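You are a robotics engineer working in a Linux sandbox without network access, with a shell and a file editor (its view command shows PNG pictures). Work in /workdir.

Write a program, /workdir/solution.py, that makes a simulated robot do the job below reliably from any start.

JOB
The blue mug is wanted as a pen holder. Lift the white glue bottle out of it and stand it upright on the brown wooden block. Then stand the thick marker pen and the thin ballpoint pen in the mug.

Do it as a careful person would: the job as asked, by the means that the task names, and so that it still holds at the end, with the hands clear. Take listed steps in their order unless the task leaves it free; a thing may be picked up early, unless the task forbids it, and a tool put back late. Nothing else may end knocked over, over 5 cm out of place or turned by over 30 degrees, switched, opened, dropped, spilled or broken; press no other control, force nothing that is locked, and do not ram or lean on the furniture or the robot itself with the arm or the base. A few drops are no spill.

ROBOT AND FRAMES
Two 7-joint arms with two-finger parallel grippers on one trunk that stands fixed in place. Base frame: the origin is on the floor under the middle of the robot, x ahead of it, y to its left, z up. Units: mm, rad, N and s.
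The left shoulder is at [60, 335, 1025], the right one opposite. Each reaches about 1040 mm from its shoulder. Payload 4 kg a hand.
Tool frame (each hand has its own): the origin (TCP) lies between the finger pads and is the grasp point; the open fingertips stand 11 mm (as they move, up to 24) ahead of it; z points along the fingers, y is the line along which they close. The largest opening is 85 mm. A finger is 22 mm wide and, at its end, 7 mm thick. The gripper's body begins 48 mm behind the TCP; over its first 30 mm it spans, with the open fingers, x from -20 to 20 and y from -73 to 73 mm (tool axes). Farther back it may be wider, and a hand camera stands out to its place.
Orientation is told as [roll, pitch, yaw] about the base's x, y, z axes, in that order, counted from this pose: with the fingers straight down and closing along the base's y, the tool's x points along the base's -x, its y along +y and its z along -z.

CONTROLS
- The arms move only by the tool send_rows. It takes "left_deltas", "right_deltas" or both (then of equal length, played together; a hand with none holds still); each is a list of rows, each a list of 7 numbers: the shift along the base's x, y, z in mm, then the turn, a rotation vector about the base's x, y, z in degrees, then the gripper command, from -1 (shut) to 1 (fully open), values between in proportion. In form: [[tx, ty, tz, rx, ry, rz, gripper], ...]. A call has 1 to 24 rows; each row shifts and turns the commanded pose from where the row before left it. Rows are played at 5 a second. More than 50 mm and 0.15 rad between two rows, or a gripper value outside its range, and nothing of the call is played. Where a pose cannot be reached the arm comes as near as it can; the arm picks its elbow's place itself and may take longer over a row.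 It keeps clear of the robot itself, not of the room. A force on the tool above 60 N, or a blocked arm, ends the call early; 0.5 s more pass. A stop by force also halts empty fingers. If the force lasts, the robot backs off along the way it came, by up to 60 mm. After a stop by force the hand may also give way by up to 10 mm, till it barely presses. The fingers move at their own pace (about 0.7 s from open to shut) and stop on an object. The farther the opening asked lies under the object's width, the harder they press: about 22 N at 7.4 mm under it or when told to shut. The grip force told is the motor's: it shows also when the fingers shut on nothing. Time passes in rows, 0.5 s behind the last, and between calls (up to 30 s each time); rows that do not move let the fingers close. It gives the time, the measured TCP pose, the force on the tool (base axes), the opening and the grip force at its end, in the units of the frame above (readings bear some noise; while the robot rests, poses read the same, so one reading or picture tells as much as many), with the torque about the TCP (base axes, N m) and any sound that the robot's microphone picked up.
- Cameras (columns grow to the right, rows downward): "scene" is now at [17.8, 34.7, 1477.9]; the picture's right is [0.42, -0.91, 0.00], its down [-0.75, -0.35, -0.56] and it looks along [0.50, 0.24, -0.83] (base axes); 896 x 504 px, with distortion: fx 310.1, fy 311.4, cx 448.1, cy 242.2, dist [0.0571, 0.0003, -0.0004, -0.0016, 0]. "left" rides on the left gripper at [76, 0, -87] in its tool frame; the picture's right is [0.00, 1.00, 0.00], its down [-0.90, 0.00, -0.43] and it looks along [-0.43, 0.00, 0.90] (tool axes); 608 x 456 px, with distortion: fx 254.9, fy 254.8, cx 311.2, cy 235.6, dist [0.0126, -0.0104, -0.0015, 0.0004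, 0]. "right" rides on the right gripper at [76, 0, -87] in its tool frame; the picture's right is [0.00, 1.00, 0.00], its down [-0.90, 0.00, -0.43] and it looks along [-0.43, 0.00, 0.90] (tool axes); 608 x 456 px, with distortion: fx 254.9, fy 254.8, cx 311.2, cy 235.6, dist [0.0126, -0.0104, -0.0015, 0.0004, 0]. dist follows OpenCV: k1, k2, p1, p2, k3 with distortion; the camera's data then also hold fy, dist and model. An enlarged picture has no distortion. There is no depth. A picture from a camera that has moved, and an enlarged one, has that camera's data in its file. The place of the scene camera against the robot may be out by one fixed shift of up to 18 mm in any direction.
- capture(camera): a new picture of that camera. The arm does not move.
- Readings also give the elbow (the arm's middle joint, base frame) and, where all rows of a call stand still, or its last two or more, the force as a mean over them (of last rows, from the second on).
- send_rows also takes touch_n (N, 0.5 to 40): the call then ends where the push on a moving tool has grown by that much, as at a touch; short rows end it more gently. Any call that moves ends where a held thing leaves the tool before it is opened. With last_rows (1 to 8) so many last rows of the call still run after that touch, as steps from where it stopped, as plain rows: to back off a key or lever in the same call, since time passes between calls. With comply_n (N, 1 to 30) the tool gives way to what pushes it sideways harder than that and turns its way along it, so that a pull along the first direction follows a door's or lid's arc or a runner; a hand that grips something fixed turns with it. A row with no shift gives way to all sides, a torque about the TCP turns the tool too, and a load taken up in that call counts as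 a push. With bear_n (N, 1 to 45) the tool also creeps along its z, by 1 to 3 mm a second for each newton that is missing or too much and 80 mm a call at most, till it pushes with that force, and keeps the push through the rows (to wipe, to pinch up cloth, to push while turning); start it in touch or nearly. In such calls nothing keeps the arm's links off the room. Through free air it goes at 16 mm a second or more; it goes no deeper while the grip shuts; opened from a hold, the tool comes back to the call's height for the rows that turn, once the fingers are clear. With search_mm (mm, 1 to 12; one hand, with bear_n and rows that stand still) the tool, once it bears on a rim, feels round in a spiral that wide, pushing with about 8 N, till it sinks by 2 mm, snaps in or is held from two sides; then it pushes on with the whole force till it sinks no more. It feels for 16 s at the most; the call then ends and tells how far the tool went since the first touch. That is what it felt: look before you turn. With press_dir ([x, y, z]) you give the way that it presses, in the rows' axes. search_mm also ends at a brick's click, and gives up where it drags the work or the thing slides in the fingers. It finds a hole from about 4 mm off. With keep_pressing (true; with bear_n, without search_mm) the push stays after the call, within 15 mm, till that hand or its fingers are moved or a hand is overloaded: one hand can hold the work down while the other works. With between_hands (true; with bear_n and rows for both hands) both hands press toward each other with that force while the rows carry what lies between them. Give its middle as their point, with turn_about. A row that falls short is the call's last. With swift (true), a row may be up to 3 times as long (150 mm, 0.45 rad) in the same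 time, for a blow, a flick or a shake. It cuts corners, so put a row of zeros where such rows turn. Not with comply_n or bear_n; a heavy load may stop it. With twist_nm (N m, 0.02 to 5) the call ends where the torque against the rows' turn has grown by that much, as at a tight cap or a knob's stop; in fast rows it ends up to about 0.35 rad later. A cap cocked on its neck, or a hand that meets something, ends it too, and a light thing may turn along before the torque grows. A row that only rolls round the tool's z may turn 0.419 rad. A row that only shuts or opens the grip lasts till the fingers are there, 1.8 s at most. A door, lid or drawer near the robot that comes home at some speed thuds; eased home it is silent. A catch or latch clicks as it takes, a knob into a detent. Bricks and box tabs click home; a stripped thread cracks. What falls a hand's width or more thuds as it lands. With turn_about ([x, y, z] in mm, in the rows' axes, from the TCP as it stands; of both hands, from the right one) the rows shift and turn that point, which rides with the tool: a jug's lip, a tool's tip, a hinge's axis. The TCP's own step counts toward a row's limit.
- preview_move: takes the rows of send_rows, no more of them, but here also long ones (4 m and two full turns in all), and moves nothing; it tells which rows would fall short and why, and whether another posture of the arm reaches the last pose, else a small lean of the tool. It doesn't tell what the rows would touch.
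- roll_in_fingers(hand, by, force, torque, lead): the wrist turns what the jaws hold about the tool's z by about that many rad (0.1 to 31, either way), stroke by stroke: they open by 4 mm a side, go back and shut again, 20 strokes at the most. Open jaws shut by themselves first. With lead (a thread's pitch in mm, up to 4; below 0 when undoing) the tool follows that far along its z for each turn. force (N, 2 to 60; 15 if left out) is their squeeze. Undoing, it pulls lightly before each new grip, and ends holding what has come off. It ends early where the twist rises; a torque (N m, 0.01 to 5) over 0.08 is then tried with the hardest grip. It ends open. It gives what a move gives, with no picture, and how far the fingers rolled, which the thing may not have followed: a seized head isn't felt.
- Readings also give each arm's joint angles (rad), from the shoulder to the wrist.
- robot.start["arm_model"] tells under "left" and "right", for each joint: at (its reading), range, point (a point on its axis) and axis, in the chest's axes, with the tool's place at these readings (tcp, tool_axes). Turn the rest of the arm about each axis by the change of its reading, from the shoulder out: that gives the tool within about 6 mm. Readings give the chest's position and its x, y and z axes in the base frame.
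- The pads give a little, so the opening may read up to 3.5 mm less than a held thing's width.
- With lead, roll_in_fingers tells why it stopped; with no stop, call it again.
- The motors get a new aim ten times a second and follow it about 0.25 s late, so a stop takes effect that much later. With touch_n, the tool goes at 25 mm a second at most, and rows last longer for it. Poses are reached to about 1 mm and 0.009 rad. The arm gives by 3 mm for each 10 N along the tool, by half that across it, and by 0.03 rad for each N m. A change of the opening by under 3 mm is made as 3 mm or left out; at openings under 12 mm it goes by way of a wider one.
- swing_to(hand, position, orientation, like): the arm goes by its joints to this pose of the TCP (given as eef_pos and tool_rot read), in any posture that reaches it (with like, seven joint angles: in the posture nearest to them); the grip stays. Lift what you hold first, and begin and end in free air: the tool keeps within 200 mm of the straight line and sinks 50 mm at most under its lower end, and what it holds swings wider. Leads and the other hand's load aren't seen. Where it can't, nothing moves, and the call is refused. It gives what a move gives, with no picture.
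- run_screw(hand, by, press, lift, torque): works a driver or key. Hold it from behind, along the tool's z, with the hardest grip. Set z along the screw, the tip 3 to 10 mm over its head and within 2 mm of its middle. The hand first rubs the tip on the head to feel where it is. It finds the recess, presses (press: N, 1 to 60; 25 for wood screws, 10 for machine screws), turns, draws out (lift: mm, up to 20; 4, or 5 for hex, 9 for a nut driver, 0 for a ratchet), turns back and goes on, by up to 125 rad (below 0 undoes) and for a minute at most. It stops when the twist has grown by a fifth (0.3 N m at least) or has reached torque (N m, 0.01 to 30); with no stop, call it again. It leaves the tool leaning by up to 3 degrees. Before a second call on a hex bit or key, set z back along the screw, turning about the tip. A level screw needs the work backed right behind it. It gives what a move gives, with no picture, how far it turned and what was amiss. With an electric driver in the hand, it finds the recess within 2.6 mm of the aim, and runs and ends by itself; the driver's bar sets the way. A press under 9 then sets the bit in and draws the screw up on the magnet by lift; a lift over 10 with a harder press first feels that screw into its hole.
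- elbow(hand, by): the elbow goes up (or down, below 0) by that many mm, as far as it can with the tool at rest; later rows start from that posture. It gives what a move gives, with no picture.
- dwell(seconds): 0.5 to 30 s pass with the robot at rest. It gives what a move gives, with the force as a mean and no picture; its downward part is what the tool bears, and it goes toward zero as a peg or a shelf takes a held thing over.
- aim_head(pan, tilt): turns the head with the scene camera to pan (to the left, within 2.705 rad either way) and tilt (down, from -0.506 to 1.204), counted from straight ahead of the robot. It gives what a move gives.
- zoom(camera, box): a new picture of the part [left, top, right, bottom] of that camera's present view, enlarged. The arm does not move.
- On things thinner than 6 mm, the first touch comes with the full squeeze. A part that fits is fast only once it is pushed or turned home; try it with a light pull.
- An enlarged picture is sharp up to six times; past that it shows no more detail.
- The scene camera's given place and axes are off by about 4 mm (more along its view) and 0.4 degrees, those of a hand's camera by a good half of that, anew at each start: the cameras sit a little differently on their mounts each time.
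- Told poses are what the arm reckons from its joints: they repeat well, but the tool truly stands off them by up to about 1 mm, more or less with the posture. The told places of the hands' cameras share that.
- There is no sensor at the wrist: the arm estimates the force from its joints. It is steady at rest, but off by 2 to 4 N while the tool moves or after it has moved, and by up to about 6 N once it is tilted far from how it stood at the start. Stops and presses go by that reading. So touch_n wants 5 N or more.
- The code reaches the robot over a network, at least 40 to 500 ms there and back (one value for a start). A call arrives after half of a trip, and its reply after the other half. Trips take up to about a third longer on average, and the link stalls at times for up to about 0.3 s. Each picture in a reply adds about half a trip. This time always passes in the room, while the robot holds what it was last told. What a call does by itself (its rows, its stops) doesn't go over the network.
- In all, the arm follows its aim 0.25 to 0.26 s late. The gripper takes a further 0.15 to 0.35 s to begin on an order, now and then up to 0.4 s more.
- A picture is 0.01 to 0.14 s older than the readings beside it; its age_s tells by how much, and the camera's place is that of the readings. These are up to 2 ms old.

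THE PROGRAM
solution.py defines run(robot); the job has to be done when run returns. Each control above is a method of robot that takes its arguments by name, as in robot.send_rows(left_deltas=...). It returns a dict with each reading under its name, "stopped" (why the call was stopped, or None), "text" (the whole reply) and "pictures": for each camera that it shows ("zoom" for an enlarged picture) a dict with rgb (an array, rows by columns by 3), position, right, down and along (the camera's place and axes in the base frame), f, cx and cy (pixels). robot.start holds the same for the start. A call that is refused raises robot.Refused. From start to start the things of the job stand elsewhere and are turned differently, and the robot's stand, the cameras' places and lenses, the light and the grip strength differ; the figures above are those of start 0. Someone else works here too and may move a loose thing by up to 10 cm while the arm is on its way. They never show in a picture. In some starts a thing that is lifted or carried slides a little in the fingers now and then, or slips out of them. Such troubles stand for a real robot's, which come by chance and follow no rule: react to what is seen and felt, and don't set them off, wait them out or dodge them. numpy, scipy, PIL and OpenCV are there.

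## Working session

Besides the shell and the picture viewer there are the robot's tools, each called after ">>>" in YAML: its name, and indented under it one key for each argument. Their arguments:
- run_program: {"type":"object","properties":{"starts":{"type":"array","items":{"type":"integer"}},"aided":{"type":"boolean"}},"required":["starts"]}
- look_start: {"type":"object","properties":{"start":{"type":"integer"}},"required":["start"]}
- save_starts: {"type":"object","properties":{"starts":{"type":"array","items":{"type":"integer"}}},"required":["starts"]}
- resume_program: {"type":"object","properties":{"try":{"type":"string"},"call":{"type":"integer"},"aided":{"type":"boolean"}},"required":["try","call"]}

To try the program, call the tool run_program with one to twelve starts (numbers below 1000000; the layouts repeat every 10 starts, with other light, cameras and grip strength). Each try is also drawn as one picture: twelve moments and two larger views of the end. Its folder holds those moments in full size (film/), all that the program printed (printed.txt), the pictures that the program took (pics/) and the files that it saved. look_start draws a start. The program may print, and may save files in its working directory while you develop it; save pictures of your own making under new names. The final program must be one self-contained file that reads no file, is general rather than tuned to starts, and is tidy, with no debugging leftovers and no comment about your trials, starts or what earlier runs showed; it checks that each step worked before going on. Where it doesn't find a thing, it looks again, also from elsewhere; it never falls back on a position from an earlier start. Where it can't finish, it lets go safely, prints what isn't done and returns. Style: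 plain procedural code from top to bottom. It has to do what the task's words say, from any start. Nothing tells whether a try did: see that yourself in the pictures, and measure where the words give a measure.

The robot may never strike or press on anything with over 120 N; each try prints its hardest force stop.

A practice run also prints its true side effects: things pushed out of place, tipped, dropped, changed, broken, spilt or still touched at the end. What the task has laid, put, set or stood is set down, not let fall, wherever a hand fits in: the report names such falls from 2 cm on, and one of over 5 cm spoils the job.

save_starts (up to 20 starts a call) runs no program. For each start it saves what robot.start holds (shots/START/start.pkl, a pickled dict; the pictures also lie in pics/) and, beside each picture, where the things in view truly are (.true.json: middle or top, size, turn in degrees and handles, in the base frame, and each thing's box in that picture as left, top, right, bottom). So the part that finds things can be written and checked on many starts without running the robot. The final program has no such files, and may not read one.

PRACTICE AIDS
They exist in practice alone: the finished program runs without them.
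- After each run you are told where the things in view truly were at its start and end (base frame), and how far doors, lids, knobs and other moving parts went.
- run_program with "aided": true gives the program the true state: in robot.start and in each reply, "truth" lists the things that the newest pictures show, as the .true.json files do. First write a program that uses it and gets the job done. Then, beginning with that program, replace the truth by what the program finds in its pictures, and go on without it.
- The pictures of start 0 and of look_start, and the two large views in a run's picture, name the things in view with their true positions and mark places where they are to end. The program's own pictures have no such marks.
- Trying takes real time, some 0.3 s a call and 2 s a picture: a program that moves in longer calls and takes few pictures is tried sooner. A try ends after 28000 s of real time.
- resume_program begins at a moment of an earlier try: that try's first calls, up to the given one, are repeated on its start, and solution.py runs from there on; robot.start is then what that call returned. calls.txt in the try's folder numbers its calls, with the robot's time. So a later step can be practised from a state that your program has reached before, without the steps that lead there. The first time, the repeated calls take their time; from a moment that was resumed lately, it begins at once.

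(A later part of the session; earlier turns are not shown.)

View /workdir/runs/041_start181/film.png

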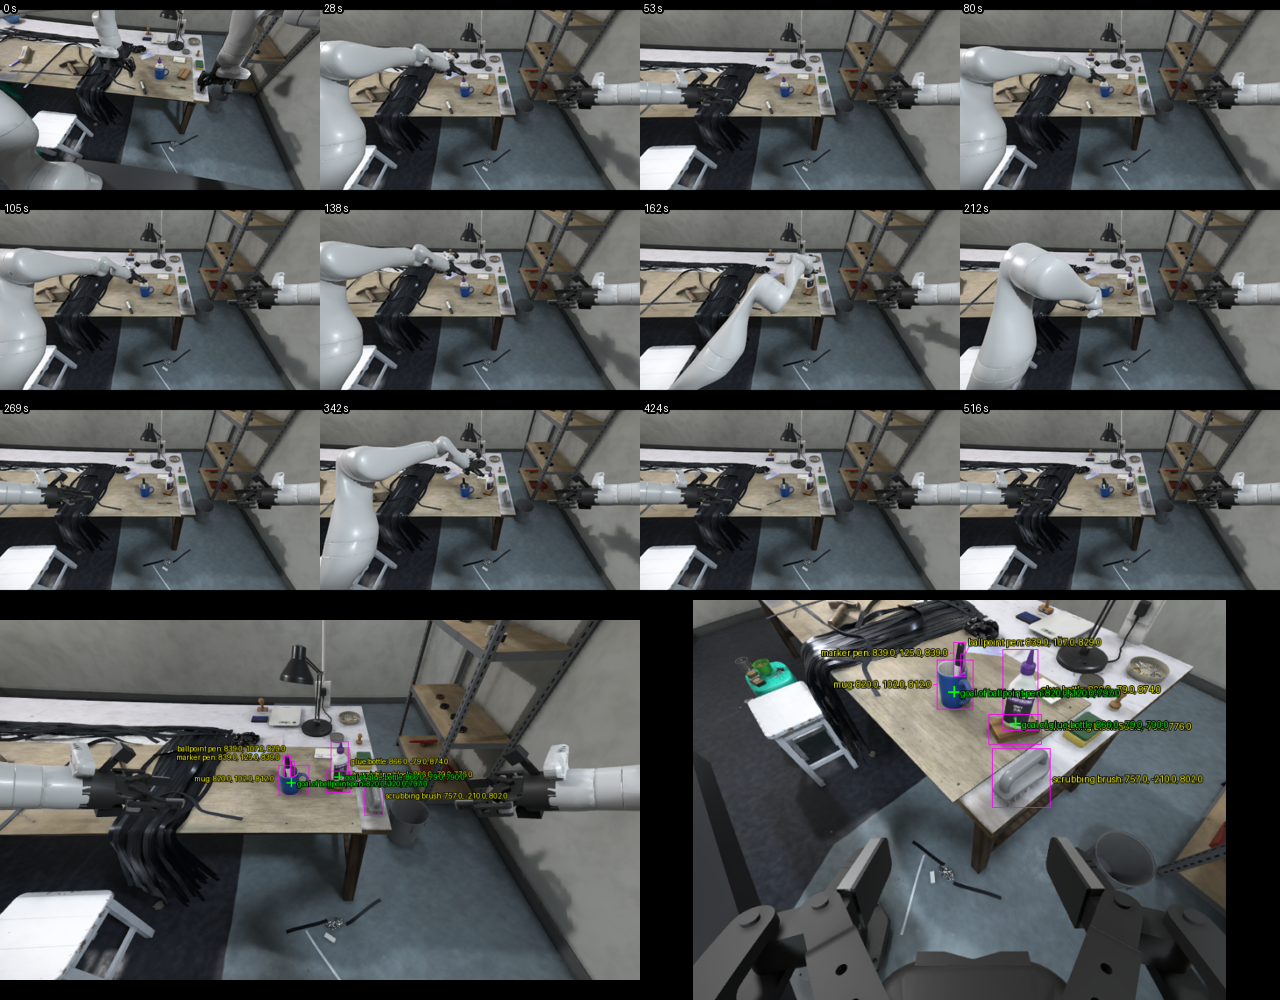

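```bash
cd /workdir && cat dev/p1_shapes.py && sed -n 1,200p dev/p2_vision.py
```

```text
"""Stands the glue bottle on the wooden block, then the marker and the ballpoint pen in the mug.

A hand that is not working waits at a post from which its camera watches the bench. Each thing
is found by fitting its coloured shape to the pictures of all three cameras, and every move is
checked against these shapes. Units are mm and degrees. A tool pose is (x, y, z, heading, roll,
tilt): tilt 0 points the fingers down, a positive tilt raises them toward the heading, camera on top.
"""
import itertools
from contextlib import suppress
from functools import lru_cache
from types import SimpleNamespace

import cv2
import numpy as np
from scipy.ndimage import maximum_filter1d
from scipy.optimize import least_squares
from scipy.spatial import ConvexHull
from scipy.spatial.transform import Rotation

HANDS = ("left", "right")
CAMERAS = ("scene", "left", "right")
PENS = ("marker", "ballpoint")
UP = np.array([0.0, 0.0, 1.0])

ZONE_X, ZONE_Y = (400, 1080), (-420, 420)  # what the arms can reach of the bench
ZONE_MIDDLE = np.array([740, 0, 780])
CLUTTER_HEIGHT = 90                        # assumed for whatever else covers the wood

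POST = (480, 340, 1080, -50, 0, 55)        # poses of the left hand; the right one's are mirror images
POST_JOINTS = np.array([-0.8, 0.2, -0.2, 2.0, -1.0, 1.2, 2.1])  # elbow up, with room to turn in every joint
LOOKOUTS = [(660, 130, 1090, -25, 0, 25), (760, 330, 1080, -65, 0, 45), (520, 120, 1120, -30, 0, 10)]
COARSE = (12, 6, 3, 1.5, 0.7, 0.3)         # steps of a fit that may start far off
CHANCE = 0.3                               # a shape matches this well by chance
OPEN = 85
HEADROOM = 25                              # under the hand and its load on the way
TOO_COSTLY = 7                             # a plan of this cost is too tight or too far to reach
DETOUR = 3                                 # the cost of setting a thing down on the bench to take it anew
MOST_TRIES = 15                            # for each thing

MUG_HEIGHT, MUG_FLOOR, MUG_BORE = 95, 7, 35.5
BLOCK_HEIGHT = 22
NECK_HEIGHT, CAP_WIDTH = 125, 29           # the pads cover the bottle's cap from its neck up
NOZZLE_HEIGHT = 165                        # where fingers that slide off the cap catch again
LENGTH = {"bottle": 175, "marker": 135, "ballpoint": 118}
LYING_WIDTH = {"bottle": 66, "marker": 17.5, "ballpoint": 9}
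LYING_HEIGHT = {"bottle": 21, "marker": 9, "ballpoint": 4.5}  # of the axis
GRIP_STATIONS = {"bottle": (90, 50), "marker": (122, 13), "ballpoint": (110, 8)}  # toward either end
TARGET = {"bottle": "block", "marker": "mug", "ballpoint": "mug"}


# ---------------------------------------------------------------- frames and shapes

def frame(position=(0, 0, 0), rotation=np.eye(3)):
    """A 4 x 4 pose, or a stack of them."""
    shape = np.broadcast_shapes(np.shape(position)[:-1], np.shape(rotation)[:-2])
    result = np.tile(np.eye(4), shape + (1, 1))
    result[..., :3, :3] = rotation
    result[..., :3, 3] = position
    return result


def carry(pose, points):
    """Points of a pose's own frame (or of each in a stack) in the outer frame."""
    return points @ np.swapaxes(pose[..., :3, :3], -1, -2) + pose[..., None, :3, 3]


def within(pose, points):
    """Points of the outer frame in a pose's own frame."""
    return (points - pose[:3, 3]) @ pose[:3, :3]


def on_axis(pose, station):
    return pose[..., :3, 3] + station * pose[..., :3, 2]


def turned_about(pivot, rotation_vector):
    turn = Rotation.from_rotvec(rotation_vector).as_matrix()
    return frame(pivot - turn @ pivot, turn)


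def unit(vector):
    return vector / np.linalg.norm(vector, axis=-1, keepdims=True)


def bearing(vector):
    return np.degrees(np.arctan2(vector[..., 1], vector[..., 0]))


def nearest_turn(angle, reference):
    return reference + (angle - reference + 180) % 360 - 180


def box(xs, ys, zs):
    return np.array(list(itertools.product(xs, ys, zs)), float)


def turned(*rings, sides=16):
    """Corners of a solid round z, from rings of (z, radius) or (z, radius in x, radius in y)."""
    angles = np.arange(sides) * 2 * np.pi / sides
    return np.array([(r[1] * np.cos(a), r[-1] * np.sin(a), r[0]) for r in rings for a in angles])


def handle_parts():
    line = [(38, 78), (55, 81), (68, 70), (72, 56), (66, 40), (54, 25), (38, 17)]
    ball = np.vstack([np.diag([3.5, 6.5, 3.5]), -np.diag([3.5, 6.5, 3.5]), box((-2, 2), (-4, 4), (-2, 2))])
    return [("blue", np.vstack([ball + (a[0], 0, a[1]), ball + (b[0], 0, b[1])]))
            for a, b in zip(line, line[1:])]


# Each thing as convex parts with their colours; z runs up from the foot, or along a pen.
PARTS = {
    "mug": [("blue", turned((0, 36), (4, 38.5), (MUG_HEIGHT, 38.5), sides=24)),
            ("any", turned((MUG_HEIGHT - 0.1, 38.5), (MUG_HEIGHT, 38.5), sides=24))] + handle_parts(),
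    "bottle": [("label", turned((0, 30, 18), (4, 33, 21), (92, 33, 21))),
               ("label", turned((92, 33, 21), (100, 33, 21), (133, 13))),
               ("purple", turned((133, 14.3), (151, 14.3))),
               ("purple", turned((151, 7), (175, 3)))],
    "block": [("brown", np.vstack([box((-60, 60), (-35, 35), (2, 19)),
                                   box((-57, 57), (-32, 32), (0, BLOCK_HEIGHT))]))],
    "marker": [("black", turned((0, 8.3), (8, 8.3))),
               ("white", turned((8, 8.6), (87, 8.6))),
               ("black", turned((87, 9), (135, 9)))],
    "ballpoint": [("teal or black", turned((0, 4.1), (35, 4.1), sides=8)),
                  ("teal", turned((35, 4.1), (71, 4.1), sides=8)),
                  ("black", turned((71, 4.7), (104, 4.7), (118, 1), sides=8))],
}
KEY_PART = {"mug": 0, "bottle": 2, "block": 0, "marker": 1, "ballpoint": 1}  # the most telling one
WEIGHT = {"purple": 3, "teal": 2, "label": 0.35, "any": 0}                   # of a colour, if not 1


def middle(name):
    """The middle of a thing's most telling part, in its own frame."""
    corners = PARTS[name][KEY_PART[name]][1]
    return (corners.min(0) + corners.max(0)) / 2


def fingertip(opening):
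    """How far the fingertips stand ahead of the TCP."""
    return np.sqrt(57.15 ** 2 - (opening / 2 - 5.7) ** 2) - 33


def hand_parts(opening):
    """The hand as (convex part, room to leave round it), in the tool frame; fingers first."""
    half, tip = opening / 2, fingertip(opening)
    finger = np.vstack([box((-11, 11), (half, half + 7), (tip - 38, tip)),
                        box((-8, 8), (half + 13,), (tip - 42, tip - 7))])
    linkage = np.vstack([box((-14, 14), (half + 1, half + 29), (tip - 42,)),
                         box((-19, 19), (half + 1,), (tip - 50,)),
                         box((-19, 19), (60 + half / 6,), (-58 - 0.6 * half, -70 - 0.6 * half)),
                         box((-19, 19), (7, 38), (-85,))])
    mirror = np.array([1, -1, 1])
    return [(finger, 0), (finger * mirror, 0), (linkage, 2), (linkage * mirror, 2),
            (box((-20, 20), (-22, 22), (-100, -48)), 2),
            (box((-54, -20), (-16, 16), (-122, -80)), 5),
            (box((68, 106), (-15, 15), (-117, -80)), 5),
            (box((36, 75), (-46, 46), (-163, -134)), 6),
            (turned((-98, 38), (-260, 38), sides=8), 6),
            (turned((-250, 52), (-358, 52), sides=8), 10)]


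def skin(corners, spacing):
    """Points spread along the edges of a convex part."""
    edges = {tuple(sorted(pair)) for face in ConvexHull(corners).simplices
             for pair in itertools.combinations(face, 2)}
    points = np.vstack([corners] + [
        np.linspace(corners[a], corners[b], 2 + int(np.linalg.norm(corners[a] - corners[b]) / spacing))
        for a, b in sorted(edges)])
    return points[np.unique(np.round(points / spacing), axis=0, return_index=True)[1]]


@lru_cache(maxsize=None)
def hand_skin(opening):
    """Points on the hand, the room to leave round each, and which of them are on the fingers."""
    parts = [(skin(corners, 7 + 2.2 * room), room) for corners, room in hand_parts(opening)]
    rooms = np.concatenate([np.full(len(points), room) for points, room in parts])
    return np.vstack([points for points, _ in parts]), rooms, rooms == 0


@lru_cache(maxsize=None)
def thing_skin(name):
    spacing = {"bottle": 14, "marker": 7, "ballpoint": 4}[name]
    return np.vstack([skin(corners, spacing) for _, corners in PARTS[name]])


@lru_cache(maxsize=None)
def thing_faces(name):
    """The planes that bound each part of a thing, and the corners of a box round all of it."""
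    corners = np.vstack([part for _, part in PARTS[name]])
    faces = [np.unique(ConvexHull(part).equations.round(3), axis=0) for _, part in PARTS[name]]
    return faces, corners.min(0), corners.max(0)


def gap_to(name, pose, points, far=40.0):
    """How far each point is from a thing (below 0: inside it), up to `far`."""
    faces, low, high = thing_faces(name)
    local = within(pose, points)
    near = np.all((local > low - far) & (local < high + far), axis=-1)
    local = local[near]
    found = np.min([(local @ planes[:, :3].T + planes[:, 3]).max(1) for planes in faces], axis=0)
    if name == "mug":
        found = np.maximum(found, MUG_BORE - np.hypot(local[:, 0], local[:, 1]))
    gaps = np.full(near.shape, far)
    gaps[near] = np.minimum(found, far)
    return gaps


def displacement(name, before, after):
    """How far a thing has moved between two poses; the spin of a round thing hardly counts."""
    marks = np.array([[0, 0, 0], [0, 0, LENGTH.get(name, 0)], [30 if name == "block" else 3, 0, 0]], float)
    return np.linalg.norm(carry(after, marks) - carry(before, marks), axis=1).max()


# ---------------------------------------------------------------- pictures

def camera_pose(picture):
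    axes = np.column_stack([picture[key] for key in ("right", "down", "along")])
    return frame(picture["position"], Rotation.from_matrix(axes).as_matrix())


def project(view, points):
    """Pixels and depths of points."""
    local = within(view.eye, points)
    depth = np.maximum(local[..., 2:], 1.0)
    return local[..., :2] * view.f / depth + view.centre, depth[..., 0]


def sample(view, image, points):
    """An image's values where points appear in a view; 0 outside of it."""
    pixels = np.rint(project(view, points)[0]).astype(int)
    inside = np.all((pixels >= 0) & (pixels < image.shape[1::-1]), axis=-1)
    values = np.zeros(inside.shape + image.shape[2:], image.dtype)
    values[inside] = image[pixels[inside][:, 1], pixels[inside][:, 0]]
    return values


def outline(pixels):
    """The convex outline of some pixels, in sixteenths of a pixel."""
    return cv2.convexHull(np.rint(np.clip(pixels, -2e4, 2e4) * 16).astype(np.int32))


def robot_mask(w, view):
    """Where the robot's arms and hands show in a view."""
    mask = np.zeros(view.tone.shape[:2], np.uint8)
    ball = turned((-45, 35), (0, 60), (45, 35), sides=8)
    for hand in HANDS:
        tool = tool_frame(w, hand)
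        parts = [carry(tool, corners) for corners, _ in hand_parts(w.read[hand + "_grip_width"])]
        if hand != view.camera:
            joints = [w.arms[hand].shoulder, np.array(w.read[hand + "_elbow"]), on_axis(tool, -w.arms[hand].hand)]
            parts += [np.vstack([ball + a, ball + b]) for a, b in zip(joints, joints[1:])]
        for corners in parts[:5] if hand == view.camera else parts:
            pixels, depth = project(view, corners)
            if depth.min() > 5:
                rim = 1.0 if hand == view.camera else 5.0
                cv2.fillConvexPoly(mask, outline(pixels), 1, shift=4)
                cv2.polylines(mask, [outline(pixels)], True, 1, int(1 + 2 * rim * view.f / depth.mean()), shift=4)
    return mask > 0


def bench_points(w, view):
    """Where each pixel's line of sight meets the plane of the bench."""
    pixels = np.dstack(np.indices(view.tone.shape[:2])[::-1])
    rays = np.dstack([(pixels - view.centre) / view.f, np.ones(pixels.shape[:2])]) @ view.eye[:3, :3].T
    return view.eye[:3, 3] + rays * (w.table - view.eye[2, 3]) / np.minimum(rays[..., 2:], -0.01)


def ramp(value, threshold, width):
    return np.clip((value - threshold) / width, -1, 1)


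def classify(w, view):
    """Rates each pixel from -1 to 1 for each colour, by how it differs from the bench's wood."""
    camera = w.cameras[view.camera]
    view.eye = view.told @ camera.error
    view.free = ~robot_mask(w, view)
    red, blue, light = np.moveaxis(view.tone - camera.wood, 2, 0)
    wood = -ramp(np.hypot(red, blue), 0.07, 0.02)
    bare = light[(wood > 0) & view.free]
    light = light - (np.median(bare) if bare.size > 0.1 * light.size else 0)
    teal = np.minimum(ramp(-red, 0.17, 0.07), -ramp(blue, 0.3, 0.07))
    paler = ramp(blue - red + 0.15 * np.clip(light, 0, 0.3), 0.085, 0.04)
    grey = np.minimum.reduce([paler, -ramp(blue, 0.3, 0.07), -ramp(-red, 0.2, 0.05)])
    black = np.maximum(np.minimum(grey, ramp(-light, 0.25, 0.2)),
                       np.minimum(ramp(-light, 1.0, 0.2), -ramp(np.hypot(red, blue), 0.3, 0.07)))
    view.dull = np.dstack([np.minimum(grey, ramp(light, -0.3, 0.2)), black, np.maximum(grey, black), teal])
    if w.backdrop:
        # A dull colour tells nothing where the background has it too.
        telling = sample(w.backdrop, w.backdrop.telling, bench_points(w, view))
        view.dull = np.where(telling, view.dull, np.minimum(view.dull, CHANCE))
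    white, black, grey, teal = np.moveaxis(view.dull, 2, 0)
    purple = np.minimum(ramp(blue, 0.35, 0.15), ramp(red, 0.05, 0.08))
    view.colours = {
        "wood": wood, "teal": teal, "white": white, "black": black, "purple": purple, "any": np.zeros_like(wood),
        "blue": np.minimum(ramp(blue, 0.33, 0.15), ramp(-red, 0.1, 0.1)),
        "brown": np.minimum(ramp(red - blue, 0.15, 0.06), ramp(red, 0.065, 0.03)),
        "label": np.maximum(grey, purple),
        "teal or black": np.maximum(teal, black),
    }


def take_view(w, name, points=None):
    """A picture of one camera, enlarged to the given points if there are any."""
    camera = w.cameras[name]
    carrier = np.eye(4) if name == "scene" else tool_frame(w, name)
    limits = np.tile(camera.size, 2)
    window = limits * [0, 0, 1, 1]
    if points is not None:
        camera.eye = carrier @ camera.mount @ camera.error
        pixels = project(camera, points)[0]
        wanted = np.clip(np.r_[pixels.min(0), pixels.max(0)], 0, limits)
        if np.all(wanted[2:] - wanted[:2] > 40):
            window = wanted
    picture = w.robot.zoom(camera=name, box=[int(edge) for edge in window])["pictures"]["zoom"]
    logs = np.log(cv2.GaussianBlur(picture["rgb"].astype(np.float32), (0, 0), 0.8) + 8)
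    tone = np.dstack([logs[..., 0] - logs[..., 1], logs[..., 2] - logs[..., 1], logs.mean(2)])
    view = SimpleNamespace(camera=name, told=camera_pose(picture), tone=tone, f=picture["f"],
                           centre=np.array([picture["cx"], picture["cy"]]))
    camera.mount = np.linalg.inv(carrier) @ view.told
    classify(w, view)
    return view


# ---------------------------------------------------------------- fitting shapes to pictures

def paint(view, name, pose):
    """Draws a thing: part i as 1 + i, a band round it as 1 + i + the number of parts.

    Gives the drawing and the slice of the view that it covers."""
    projected = [project(view, carry(pose, corners)) for _, corners in PARTS[name]]
    depths = [depth.mean() for _, depth in projected]
    if min(depth.min() for _, depth in projected) < 15:
        return np.zeros((0, 0), np.uint8), np.s_[:0, :0]
    band = int(1 + 7 * view.f / np.mean(depths))
    pixels = np.vstack([pixels for pixels, _ in projected])
    size = view.free.shape[::-1]
    low = np.clip(pixels.min(0) - band, 0, size).astype(int)
    high = np.clip(pixels.max(0) + band, 0, size).astype(int)
    drawing = np.zeros((high - low)[::-1], np.uint8)
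    if drawing.size:
        outlines = [(int(i), outline(projected[i][0] - low)) for i in np.argsort(depths)[::-1]]
        for i, shape in outlines:
            cv2.polylines(drawing, [shape], True, 1 + i + len(outlines), band, shift=4)
        for i, shape in outlines:
            cv2.fillConvexPoly(drawing, shape, 1 + i, shift=4)
    return drawing, np.s_[low[1]:high[1], low[0]:high[0]]


def keep_backdrop(w, view):
    """Notes from a view where each dull colour stands out from what is behind the things."""
    view.telling = (cv2.dilate(view.dull, np.ones((5, 5), np.uint8)) <= CHANCE) | ~view.free[..., None]
    for name, pose in w.poses.items():
        drawing, window = paint(view, name, pose)
        view.telling[window][drawing > 0] = True
    w.backdrop = view


def evidence_for(w, name, views):
    """Per view: what each pixel scores under each number of a thing's drawing, and how much it counts.

    A pixel counts by its mm^2 but at most 1, so that coarse views count less. It does not count
    where the robot or a taller thing covers it, or another thing accounts for it."""
    spot = carry(w.poses[name], middle(name)[None])[0] if name in w.poses else ZONE_MIDDLE
    flat = name == "block" or name in w.poses and abs(w.poses[name][2, 2]) < 0.01
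    evidence = []
    for view in views:
        taken = np.zeros(view.free.shape, np.uint8)
        for other in w.poses.keys() - {name}:
            drawing, window = paint(view, other, w.poses[other])
            hides = other == "mug" and flat or other == "bottle" and name != "mug"
            for i, (colour, _) in enumerate(PARTS[other]):
                taken[window] |= (drawing == 1 + i) & (hides or view.colours[colour][window] > 0)
        area = np.float32(min(np.linalg.norm(spot - view.eye[:3, 3]) / view.f, 1) ** 2)
        counts = area * (view.free & (cv2.dilate(taken, np.ones((3, 3), np.uint8)) == 0))
        inside = [WEIGHT.get(colour, 1) * (view.colours[colour] - CHANCE) * counts for colour, _ in PARTS[name]]
        scores = np.stack([np.zeros_like(inside[0])] + inside + [-np.maximum(score, 0) for score in inside])
        evidence.append((view, scores, counts, area))
    return evidence


def agreement(evidence, name, pose):
    """How much better than by chance the pictures agree with a thing in this pose, in mm^2."""
    total = 0.0
    for view, scores, _, _ in evidence:
        drawing, window = paint(view, name, pose)
        total += np.take_along_axis(scores[(slice(None),) + window], drawing[None], 0).sum()
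    return total


def judge(evidence, name, pose):
    """A pose with how much of the thing shows (1: one whole view), how well that matches, and both in one."""
    visible, whole = 1.0, 1.0
    weights = np.array([0] + [WEIGHT.get(colour, 1) for colour, _ in PARTS[name]] + [0] * len(PARTS[name]))
    for view, _, counts, area in evidence:
        drawing, window = paint(view, name, pose)
        visible += (weights[drawing] * counts[window]).sum()
        whole = max(whole, area * weights[drawing].sum())
    score = agreement(evidence, name, pose)
    shown = visible / whole if visible > 1 else 0
    return SimpleNamespace(pose=pose, shown=shown, match=CHANCE + score / visible, merit=score / whole)


def refine(evidence, name, pose_of, start, steps=(4, 2, 1, 0.5)):
    """Climbs from `start` to the numbers whose pose agrees best with the pictures."""
    best = np.array(start, float)
    top = agreement(evidence, name, pose_of(best))
    for step in steps:
        for _ in range(10):
            before = top
            for move in np.eye(len(best)) * step:
                for numbers in (best + move, best - move):
                    score = agreement(evidence, name, pose_of(numbers))
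                    if score > top:
```

```bash
cd /workdir && sed -n '201,$p' dev/p2_vision.py
```

```text
                        best, top = numbers, score
                        break
            if top == before:
                break
    return judge(evidence, name, pose_of(best))


def refine_along(evidence, name, pose, pivot, shifts, turns, **options):
    """Refines a pose by shifts along some directions and turns about some axes through a pivot."""
    shifts, turns = np.reshape(shifts, (-1, 3)), np.reshape(turns, (-1, 3))

    def pose_of(numbers):
        return frame(numbers[:len(shifts)] @ shifts) @ turned_about(pivot, numbers[len(shifts):] @ turns / 60) @ pose

    return refine(evidence, name, pose_of, np.zeros(len(shifts) + len(turns)), **options)


# ---------------------------------------------------------------- finding the things

def support(w, name, places):
    """The height of what a thing rests on at these (x, y): bench, block or the mug's floor."""
    places = np.asarray(places)[..., :2]
    points = np.concatenate([places, np.full(places.shape[:-1] + (1,), w.table)], -1)
    height = points[..., 2].copy()
    if name in LENGTH and "block" in w.poses:
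        height += BLOCK_HEIGHT * np.all(np.abs(within(w.poses["block"], points)[..., :2]) < (57, 32), axis=-1)
    if name == "bottle" and "mug" in w.poses:
        height += MUG_FLOOR * (np.linalg.norm(places - w.poses["mug"][:2, 3], axis=-1) < 25)
    return height


def resting_pose(w, name, lying, numbers):
    """The pose(s) of a thing at rest, from (x, y) of its key part and its turn as an arc at 60 mm."""
    numbers = np.asarray(numbers, float)
    turn = Rotation.from_rotvec(numbers[..., 2:] / 60 * UP).as_matrix()
    height = support(w, name, numbers) + (LYING_HEIGHT[name] if lying else middle(name)[2])
    if lying:
        turn = turn @ np.array([[0, 0, 1], [1, 0, 0], [0, 1, 0]])
    return frame(np.concatenate([numbers[..., :2], height[..., None]], -1) - turn @ middle(name), turn)


def leaning_pose(w, name, flipped, numbers):
    """The pose of a pen in the mug, from (x, y) of its foot and of where it passes the rim."""
    room = MUG_BORE - LYING_HEIGHT[name] + 1
    low, high = (spot * min(1.0, room / max(np.linalg.norm(spot), 1e-6)) for spot in np.reshape(numbers, (2, 2)))
    axis = unit(np.r_[high - low, MUG_HEIGHT - MUG_FLOOR - LYING_HEIGHT[name] / 2])
    foot = w.poses["mug"][:3, 3] + np.r_[low, MUG_FLOOR + LYING_HEIGHT[name] * np.hypot(*axis[:2])]
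    if flipped:
        foot, axis = foot + LENGTH[name] * axis, -axis
    side = unit(np.cross([0, 1, 0], axis))
    return frame(foot, np.column_stack([side, np.cross(axis, side), axis]))


def zone_grid(step):
    xs, ys = np.arange(*ZONE_X, step), np.arange(*ZONE_Y, step)
    return np.stack(np.meshgrid(xs, ys, indexing="ij"), -1).astype(float)


def votes_for(evidence, number, points):
    """What points score, in all views together, under one number of a drawing."""
    return sum(sample(view, scores[number], points) / area for view, scores, _, area in evidence)


def resting_guesses(w, evidence, name, lying, count):
    """The likeliest places of a thing at rest anywhere in the zone, as (votes, numbers)."""
    places = zone_grid(3 if name == "ballpoint" else 6).reshape(-1, 2)
    height = support(w, name, places) + (LYING_HEIGHT[name] if lying else middle(name)[2])
    votes = votes_for(evidence, 1 + KEY_PART[name], np.c_[places, height])
    places = places[votes > max(0, 0.3 * votes.max())]
    if not len(places):
        return []
    arcs = np.linspace(0, 120 * np.pi, 36 if lying else 8, endpoint=False)
    numbers = np.c_[np.repeat(places, len(arcs), 0), np.tile(arcs, len(places))]
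    poses = resting_pose(w, name, lying, numbers)
    votes = np.zeros(len(numbers))
    for i, (_, corners) in enumerate(PARTS[name]):
        centre, half = corners.mean(0), np.ptp(corners, axis=0) / 2
        probes = {1 + i: centre + 0.6 * np.diag(half)[np.argmax(half)] * [[-1], [0], [1]]}
        if name in PENS:
            probes[1 + i + len(PARTS[name])] = centre + [[half[0] + 8, 0, 0], [-half[0] - 8, 0, 0]]
        for number, points in probes.items():
            votes += votes_for(evidence, number, carry(poses, points)).sum(1)
    guesses = []
    while len(guesses) < count and votes.max() > 0:
        best = numbers[np.argmax(votes)]
        guesses.append((votes.max(), best))
        alike = np.cos((numbers[:, 2] - best[2]) / 60) > 0.5
        votes[alike & (np.linalg.norm(numbers[:, :2] - best[:2], axis=1) < 40)] = 0
    return guesses


def resting_fits(w, evidence, name):
    fits = []
    for lying in {"mug": [False], "block": [False], "bottle": [False, True]}.get(name, [True]):
        for _, guess in resting_guesses(w, evidence, name, lying, 3):
            fits.append(refine(evidence, name, lambda numbers: resting_pose(w, name, lying, numbers), guess, COARSE))
    return [settle(evidence, name, fit.pose) for fit in fits] if name == "mug" else fits


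def best_turn(evidence, name, pose, pivot, axis):
    """The best of a thing's poses all round an axis."""
    turns = [turned_about(pivot, angle * axis) @ pose for angle in np.arange(0, 2 * np.pi, np.pi / 12)]
    return max(turns, key=lambda option: agreement(evidence, name, option))


def leaning_fits(w, evidence, name):
    spots = [np.zeros(2)] + list(turned((0, 24), sides=6)[:, :2])
    starts = [np.r_[low, high] for low in spots for high in turned((0, 28), sides=14)[:, :2]]
    fits = []
    for flipped in (False, True):
        def pose_of(numbers):
            return leaning_pose(w, name, flipped, numbers)
        ranked = sorted(starts, key=lambda start: promise(judge(evidence, name, pose_of(start))))
        fits += [refine(evidence, name, pose_of, start) for start in ranked[-3:]]
    return fits


def promise(fit):
    """Ranks rough fits: a near miss is worth more than a pose in which the thing would be hidden."""
    return fit.merit + fit.shown


def convincing(fit):
    return fit.merit > 0.04 and fit.shown > 0.25


def settle(evidence, name, pose):
    """Refines the pose of a thing at rest by sliding and turning it on what it rests on."""
    if name in ("mug", "bottle") and pose[2, 2] > 0.99:
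        pose = best_turn(evidence, name, pose, pose[:3, 3], pose[:3, 2])
    return refine_along(evidence, name, pose, carry(pose, middle(name)[None])[0], np.eye(3)[:2], UP)


def likeliest(name, expected, fits):
    """The best fit, given that a thing is more likely to be near where it is expected."""
    return max(fits, key=lambda fit: fit.merit - min(0.008 * displacement(name, expected, fit.pose), 0.25))


def find(w, name, views):
    """Searches the pictures for a thing that is not in a hand, and notes its pose if it shows."""
    evidence = evidence_for(w, name, views)
    fits = [judge(evidence, name, w.poses[name]), settle(evidence, name, w.poses[name])] if name in w.poses else []
    if not (fits and fits[1].match > 0.6 and fits[1].shown > 1 and is_level(fits[1].pose)):
        fits += resting_fits(w, evidence, name)
        if name in PENS and "mug" in w.poses:
            fits += leaning_fits(w, evidence, name)
    if not fits:
        return False
    if name in w.poses:
        # Only a strong likeness may move a thing far, or from a place that does not show empty.
        reach = 70 if fits[0].merit > -0.05 else 160
        fits = [fit for fit in fits if displacement(name, w.poses[name], fit.pose) < reach or fit.merit > 0.55]
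    best = max(fits, key=lambda fit: fit.merit)
    if name in LENGTH and best.shown > 1.5 and best.match < 0.5:
        askew = refine_along(evidence, name, best.pose, on_axis(best.pose, LENGTH[name] / 2), np.eye(3), np.eye(3))
        if askew.match > best.match + 0.2:
            fits.append(askew)
    best = likeliest(name, w.poses.get(name, best.pose), fits)
    found = convincing(best) and (name in w.poses or best.merit > 0.15)
    if found:
        w.poses[name] = best.pose
    return found


def find_held(w, views):
    """Finds how the held thing sits in the fingers, if it has plainly slid or swung between them."""
    name, tool = w.held.name, tool_frame(w, w.held.hand)
    evidence = evidence_for(w, name, views)
    pads, axes = on_axis(tool, 20), tool[:3, :3].T
    pose = w.poses[name]
    if name == "bottle":
        pose = best_turn(evidence, name, pose, pose[:3, 3], pose[:3, 2])
    expected = judge(evidence, name, pose)
    starts = [expected]
    if expected.match < 0.45:
        swings = [turned_about(pads, angle * axes[1]) @ pose for angle in np.radians(np.arange(-90, 91, 3))]
        starts += sorted((judge(evidence, name, swing) for swing in swings), key=promise)[-2:]
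    # The farther the thing would have moved, the plainer the pictures have to show it.
    fits = [refine_along(evidence, name, start.pose, pads, axes, axes[1]) for start in starts]
    fits = [fit for fit in fits if convincing(fit) and fit.match > expected.match + 0.08
            and fit.merit > 0.0015 * displacement(name, pose, fit.pose)]
    if fits:
        pose = likeliest(name, pose, fits).pose
    w.poses[name], w.held.grip = pose, np.linalg.inv(tool) @ pose


def in_mug(w, name, pose):
    """Whether a thing in this pose reaches well down into the mug."""
    if "mug" not in w.poses:
        return False
    ends = within(w.poses["mug"], carry(pose, np.array([[0, 0, 0], [0, 0, LENGTH[name]]], float)))
    foot, top = ends[np.argsort(ends[:, 2])]
    return np.hypot(*foot[:2]) < MUG_BORE and foot[2] < 0.6 * MUG_HEIGHT and top[2] > 0.9 * MUG_HEIGHT


def is_level(pose):
    """Whether a thing stands upright or lies flat."""
    return abs(pose[2, 2]) > 0.9999 or abs(pose[2, 2]) < 0.01


def align_cameras(w, views, names):
    """Corrects the cameras' mounts and the bench's height, so that all views agree on these things.

    What earlier pictures told is kept as w.belief: its numbers, and a matrix of their weights."""
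    centres = [carry(w.poses[name], middle(name)[None])[0] - w.table * UP for name in names]
    rays = []
    for i, name in enumerate(names):
        for evidence in evidence_for(w, name, views):
            view = evidence[0]
            fit = refine_along([evidence], name, w.poses[name], centres[i], view.eye[:3, :2].T, [], steps=COARSE)
            centre = carry(fit.pose, middle(name)[None])
            if fit.match > 0.4 and fit.shown > 0.6 and sample(view, view.free, centre)[0]:
                ray = within(view.eye, centre[0])
                rays.append((i, view, unit(ray) / (1 + ray[2] / view.f)))

    def unpack(numbers):
        errors = numbers[:18].reshape(3, 6)
        mounts = frame(errors[:, :3], Rotation.from_rotvec(errors[:, 3:], degrees=True).as_matrix())
        return dict(zip(CAMERAS, mounts)), np.c_[numbers[19:].reshape(-1, 2), np.full(len(names), numbers[18])]

    def misses(numbers):
        errors, shifts = unpack(numbers)
        off = [np.cross(within(view.told @ errors[view.camera], centres[i] + shifts[i]), ray) for i, view, ray in rays]
        return np.concatenate([weights @ (numbers[:19] - believed), numbers[19:] / 50] + off)

    believed, weights = w.belief
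    found = least_squares(misses, np.r_[believed, np.zeros(2 * len(names))], loss="soft_l1", f_scale=2)
    spread = np.linalg.inv(found.jac.T @ found.jac)[:19, :19]
    w.belief = found.x[:19], np.linalg.cholesky(np.linalg.inv(spread)).T
    errors, shifts = unpack(found.x)
    slides = dict(zip(names, shifts[:, :2]))
    for name in w.poses:
        w.poses[name] = frame(np.r_[slides.get(name, (0, 0)), found.x[18] - w.table]) @ w.poses[name]
    w.table = found.x[18]
    for view in views:
        w.cameras[view.camera].error = errors[view.camera]
        classify(w, view)


def note_bench_height(w, height):
    """Adds a felt height of the bench, good to a millimetre, to what is believed."""
    believed, weights = w.belief
    both = np.vstack([weights, np.eye(19)[18]])
    w.belief = np.linalg.lstsq(both, np.r_[weights @ believed, height], rcond=None)[0], both


def find_bench(w, views):
    """Finds the mug, and by it the bench's height and the colour of the wood in each camera."""
    evidence = evidence_for(w, "mug", views)
    options = []
    for w.table in np.arange(550.0, 1000.0, 12.0):
        for _, guess in resting_guesses(w, evidence, "mug", False, 1):
            options.append(judge(evidence, "mug", resting_pose(w, "mug", False, guess)))
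    if not options:
        return False
    pose = max(options, key=lambda fit: fit.merit).pose
    fit = refine_along(evidence, "mug", pose, pose[:3, 3], np.eye(3), UP, steps=COARSE)
    if fit.match < 0.1:
        return False
    w.poses["mug"], w.table = fit.pose, fit.pose[2, 3]
    around = fit.pose[:3, 3] + turned(*[(0, radius) for radius in range(70, 200, 10)], sides=60)
    for view in views:
        tones = sample(view, view.tone, around)[sample(view, view.free, around)]
        if len(tones) > 50:
            w.cameras[view.camera].wood = np.median(tones, axis=0)
        classify(w, view)
    doubts = [10, 10, 10, 0.35, 0.35, 0.35] + [2.5, 2.5, 3.5, 0.25, 0.25, 0.25] * 2 + [50]
    w.belief = np.r_[np.zeros(18), w.table], np.diag(1 / np.array(doubts))
    align_cameras(w, views, ["mug"])
    del w.poses["mug"]
    return find(w, "mug", views)


def map_clutter(w, views):
    """Notes where the bench begins and how far each spot of it is from anything that covers the wood."""
    step = 5
    places = zone_grid(step)
    points = np.dstack([places, np.full(places.shape[:2], w.table)])
    bare = np.any([sample(view, (view.colours["wood"] > 0) & view.free, points) for view in views], axis=0)
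    bare = cv2.morphologyEx(bare.astype(np.uint8), cv2.MORPH_OPEN, np.ones((3, 3), np.uint8)) > 0
    w.front = places[np.argmax(bare.mean(1) > 0.5 * bare.mean(1).max()), 0, 0]
    covered = ~bare & (places[..., 0] > w.front + 2 * step)
    for name, pose in w.poses.items():
        covered &= gap_to(name, pose, points) > 30
    covered = cv2.morphologyEx(covered.astype(np.uint8), cv2.MORPH_OPEN, np.ones((7, 7), np.uint8))
    w.clutter = step * (cv2.distanceTransform(1 - covered, cv2.DIST_L2, 3)
                        - cv2.distanceTransform(covered, cv2.DIST_L2, 3))
```

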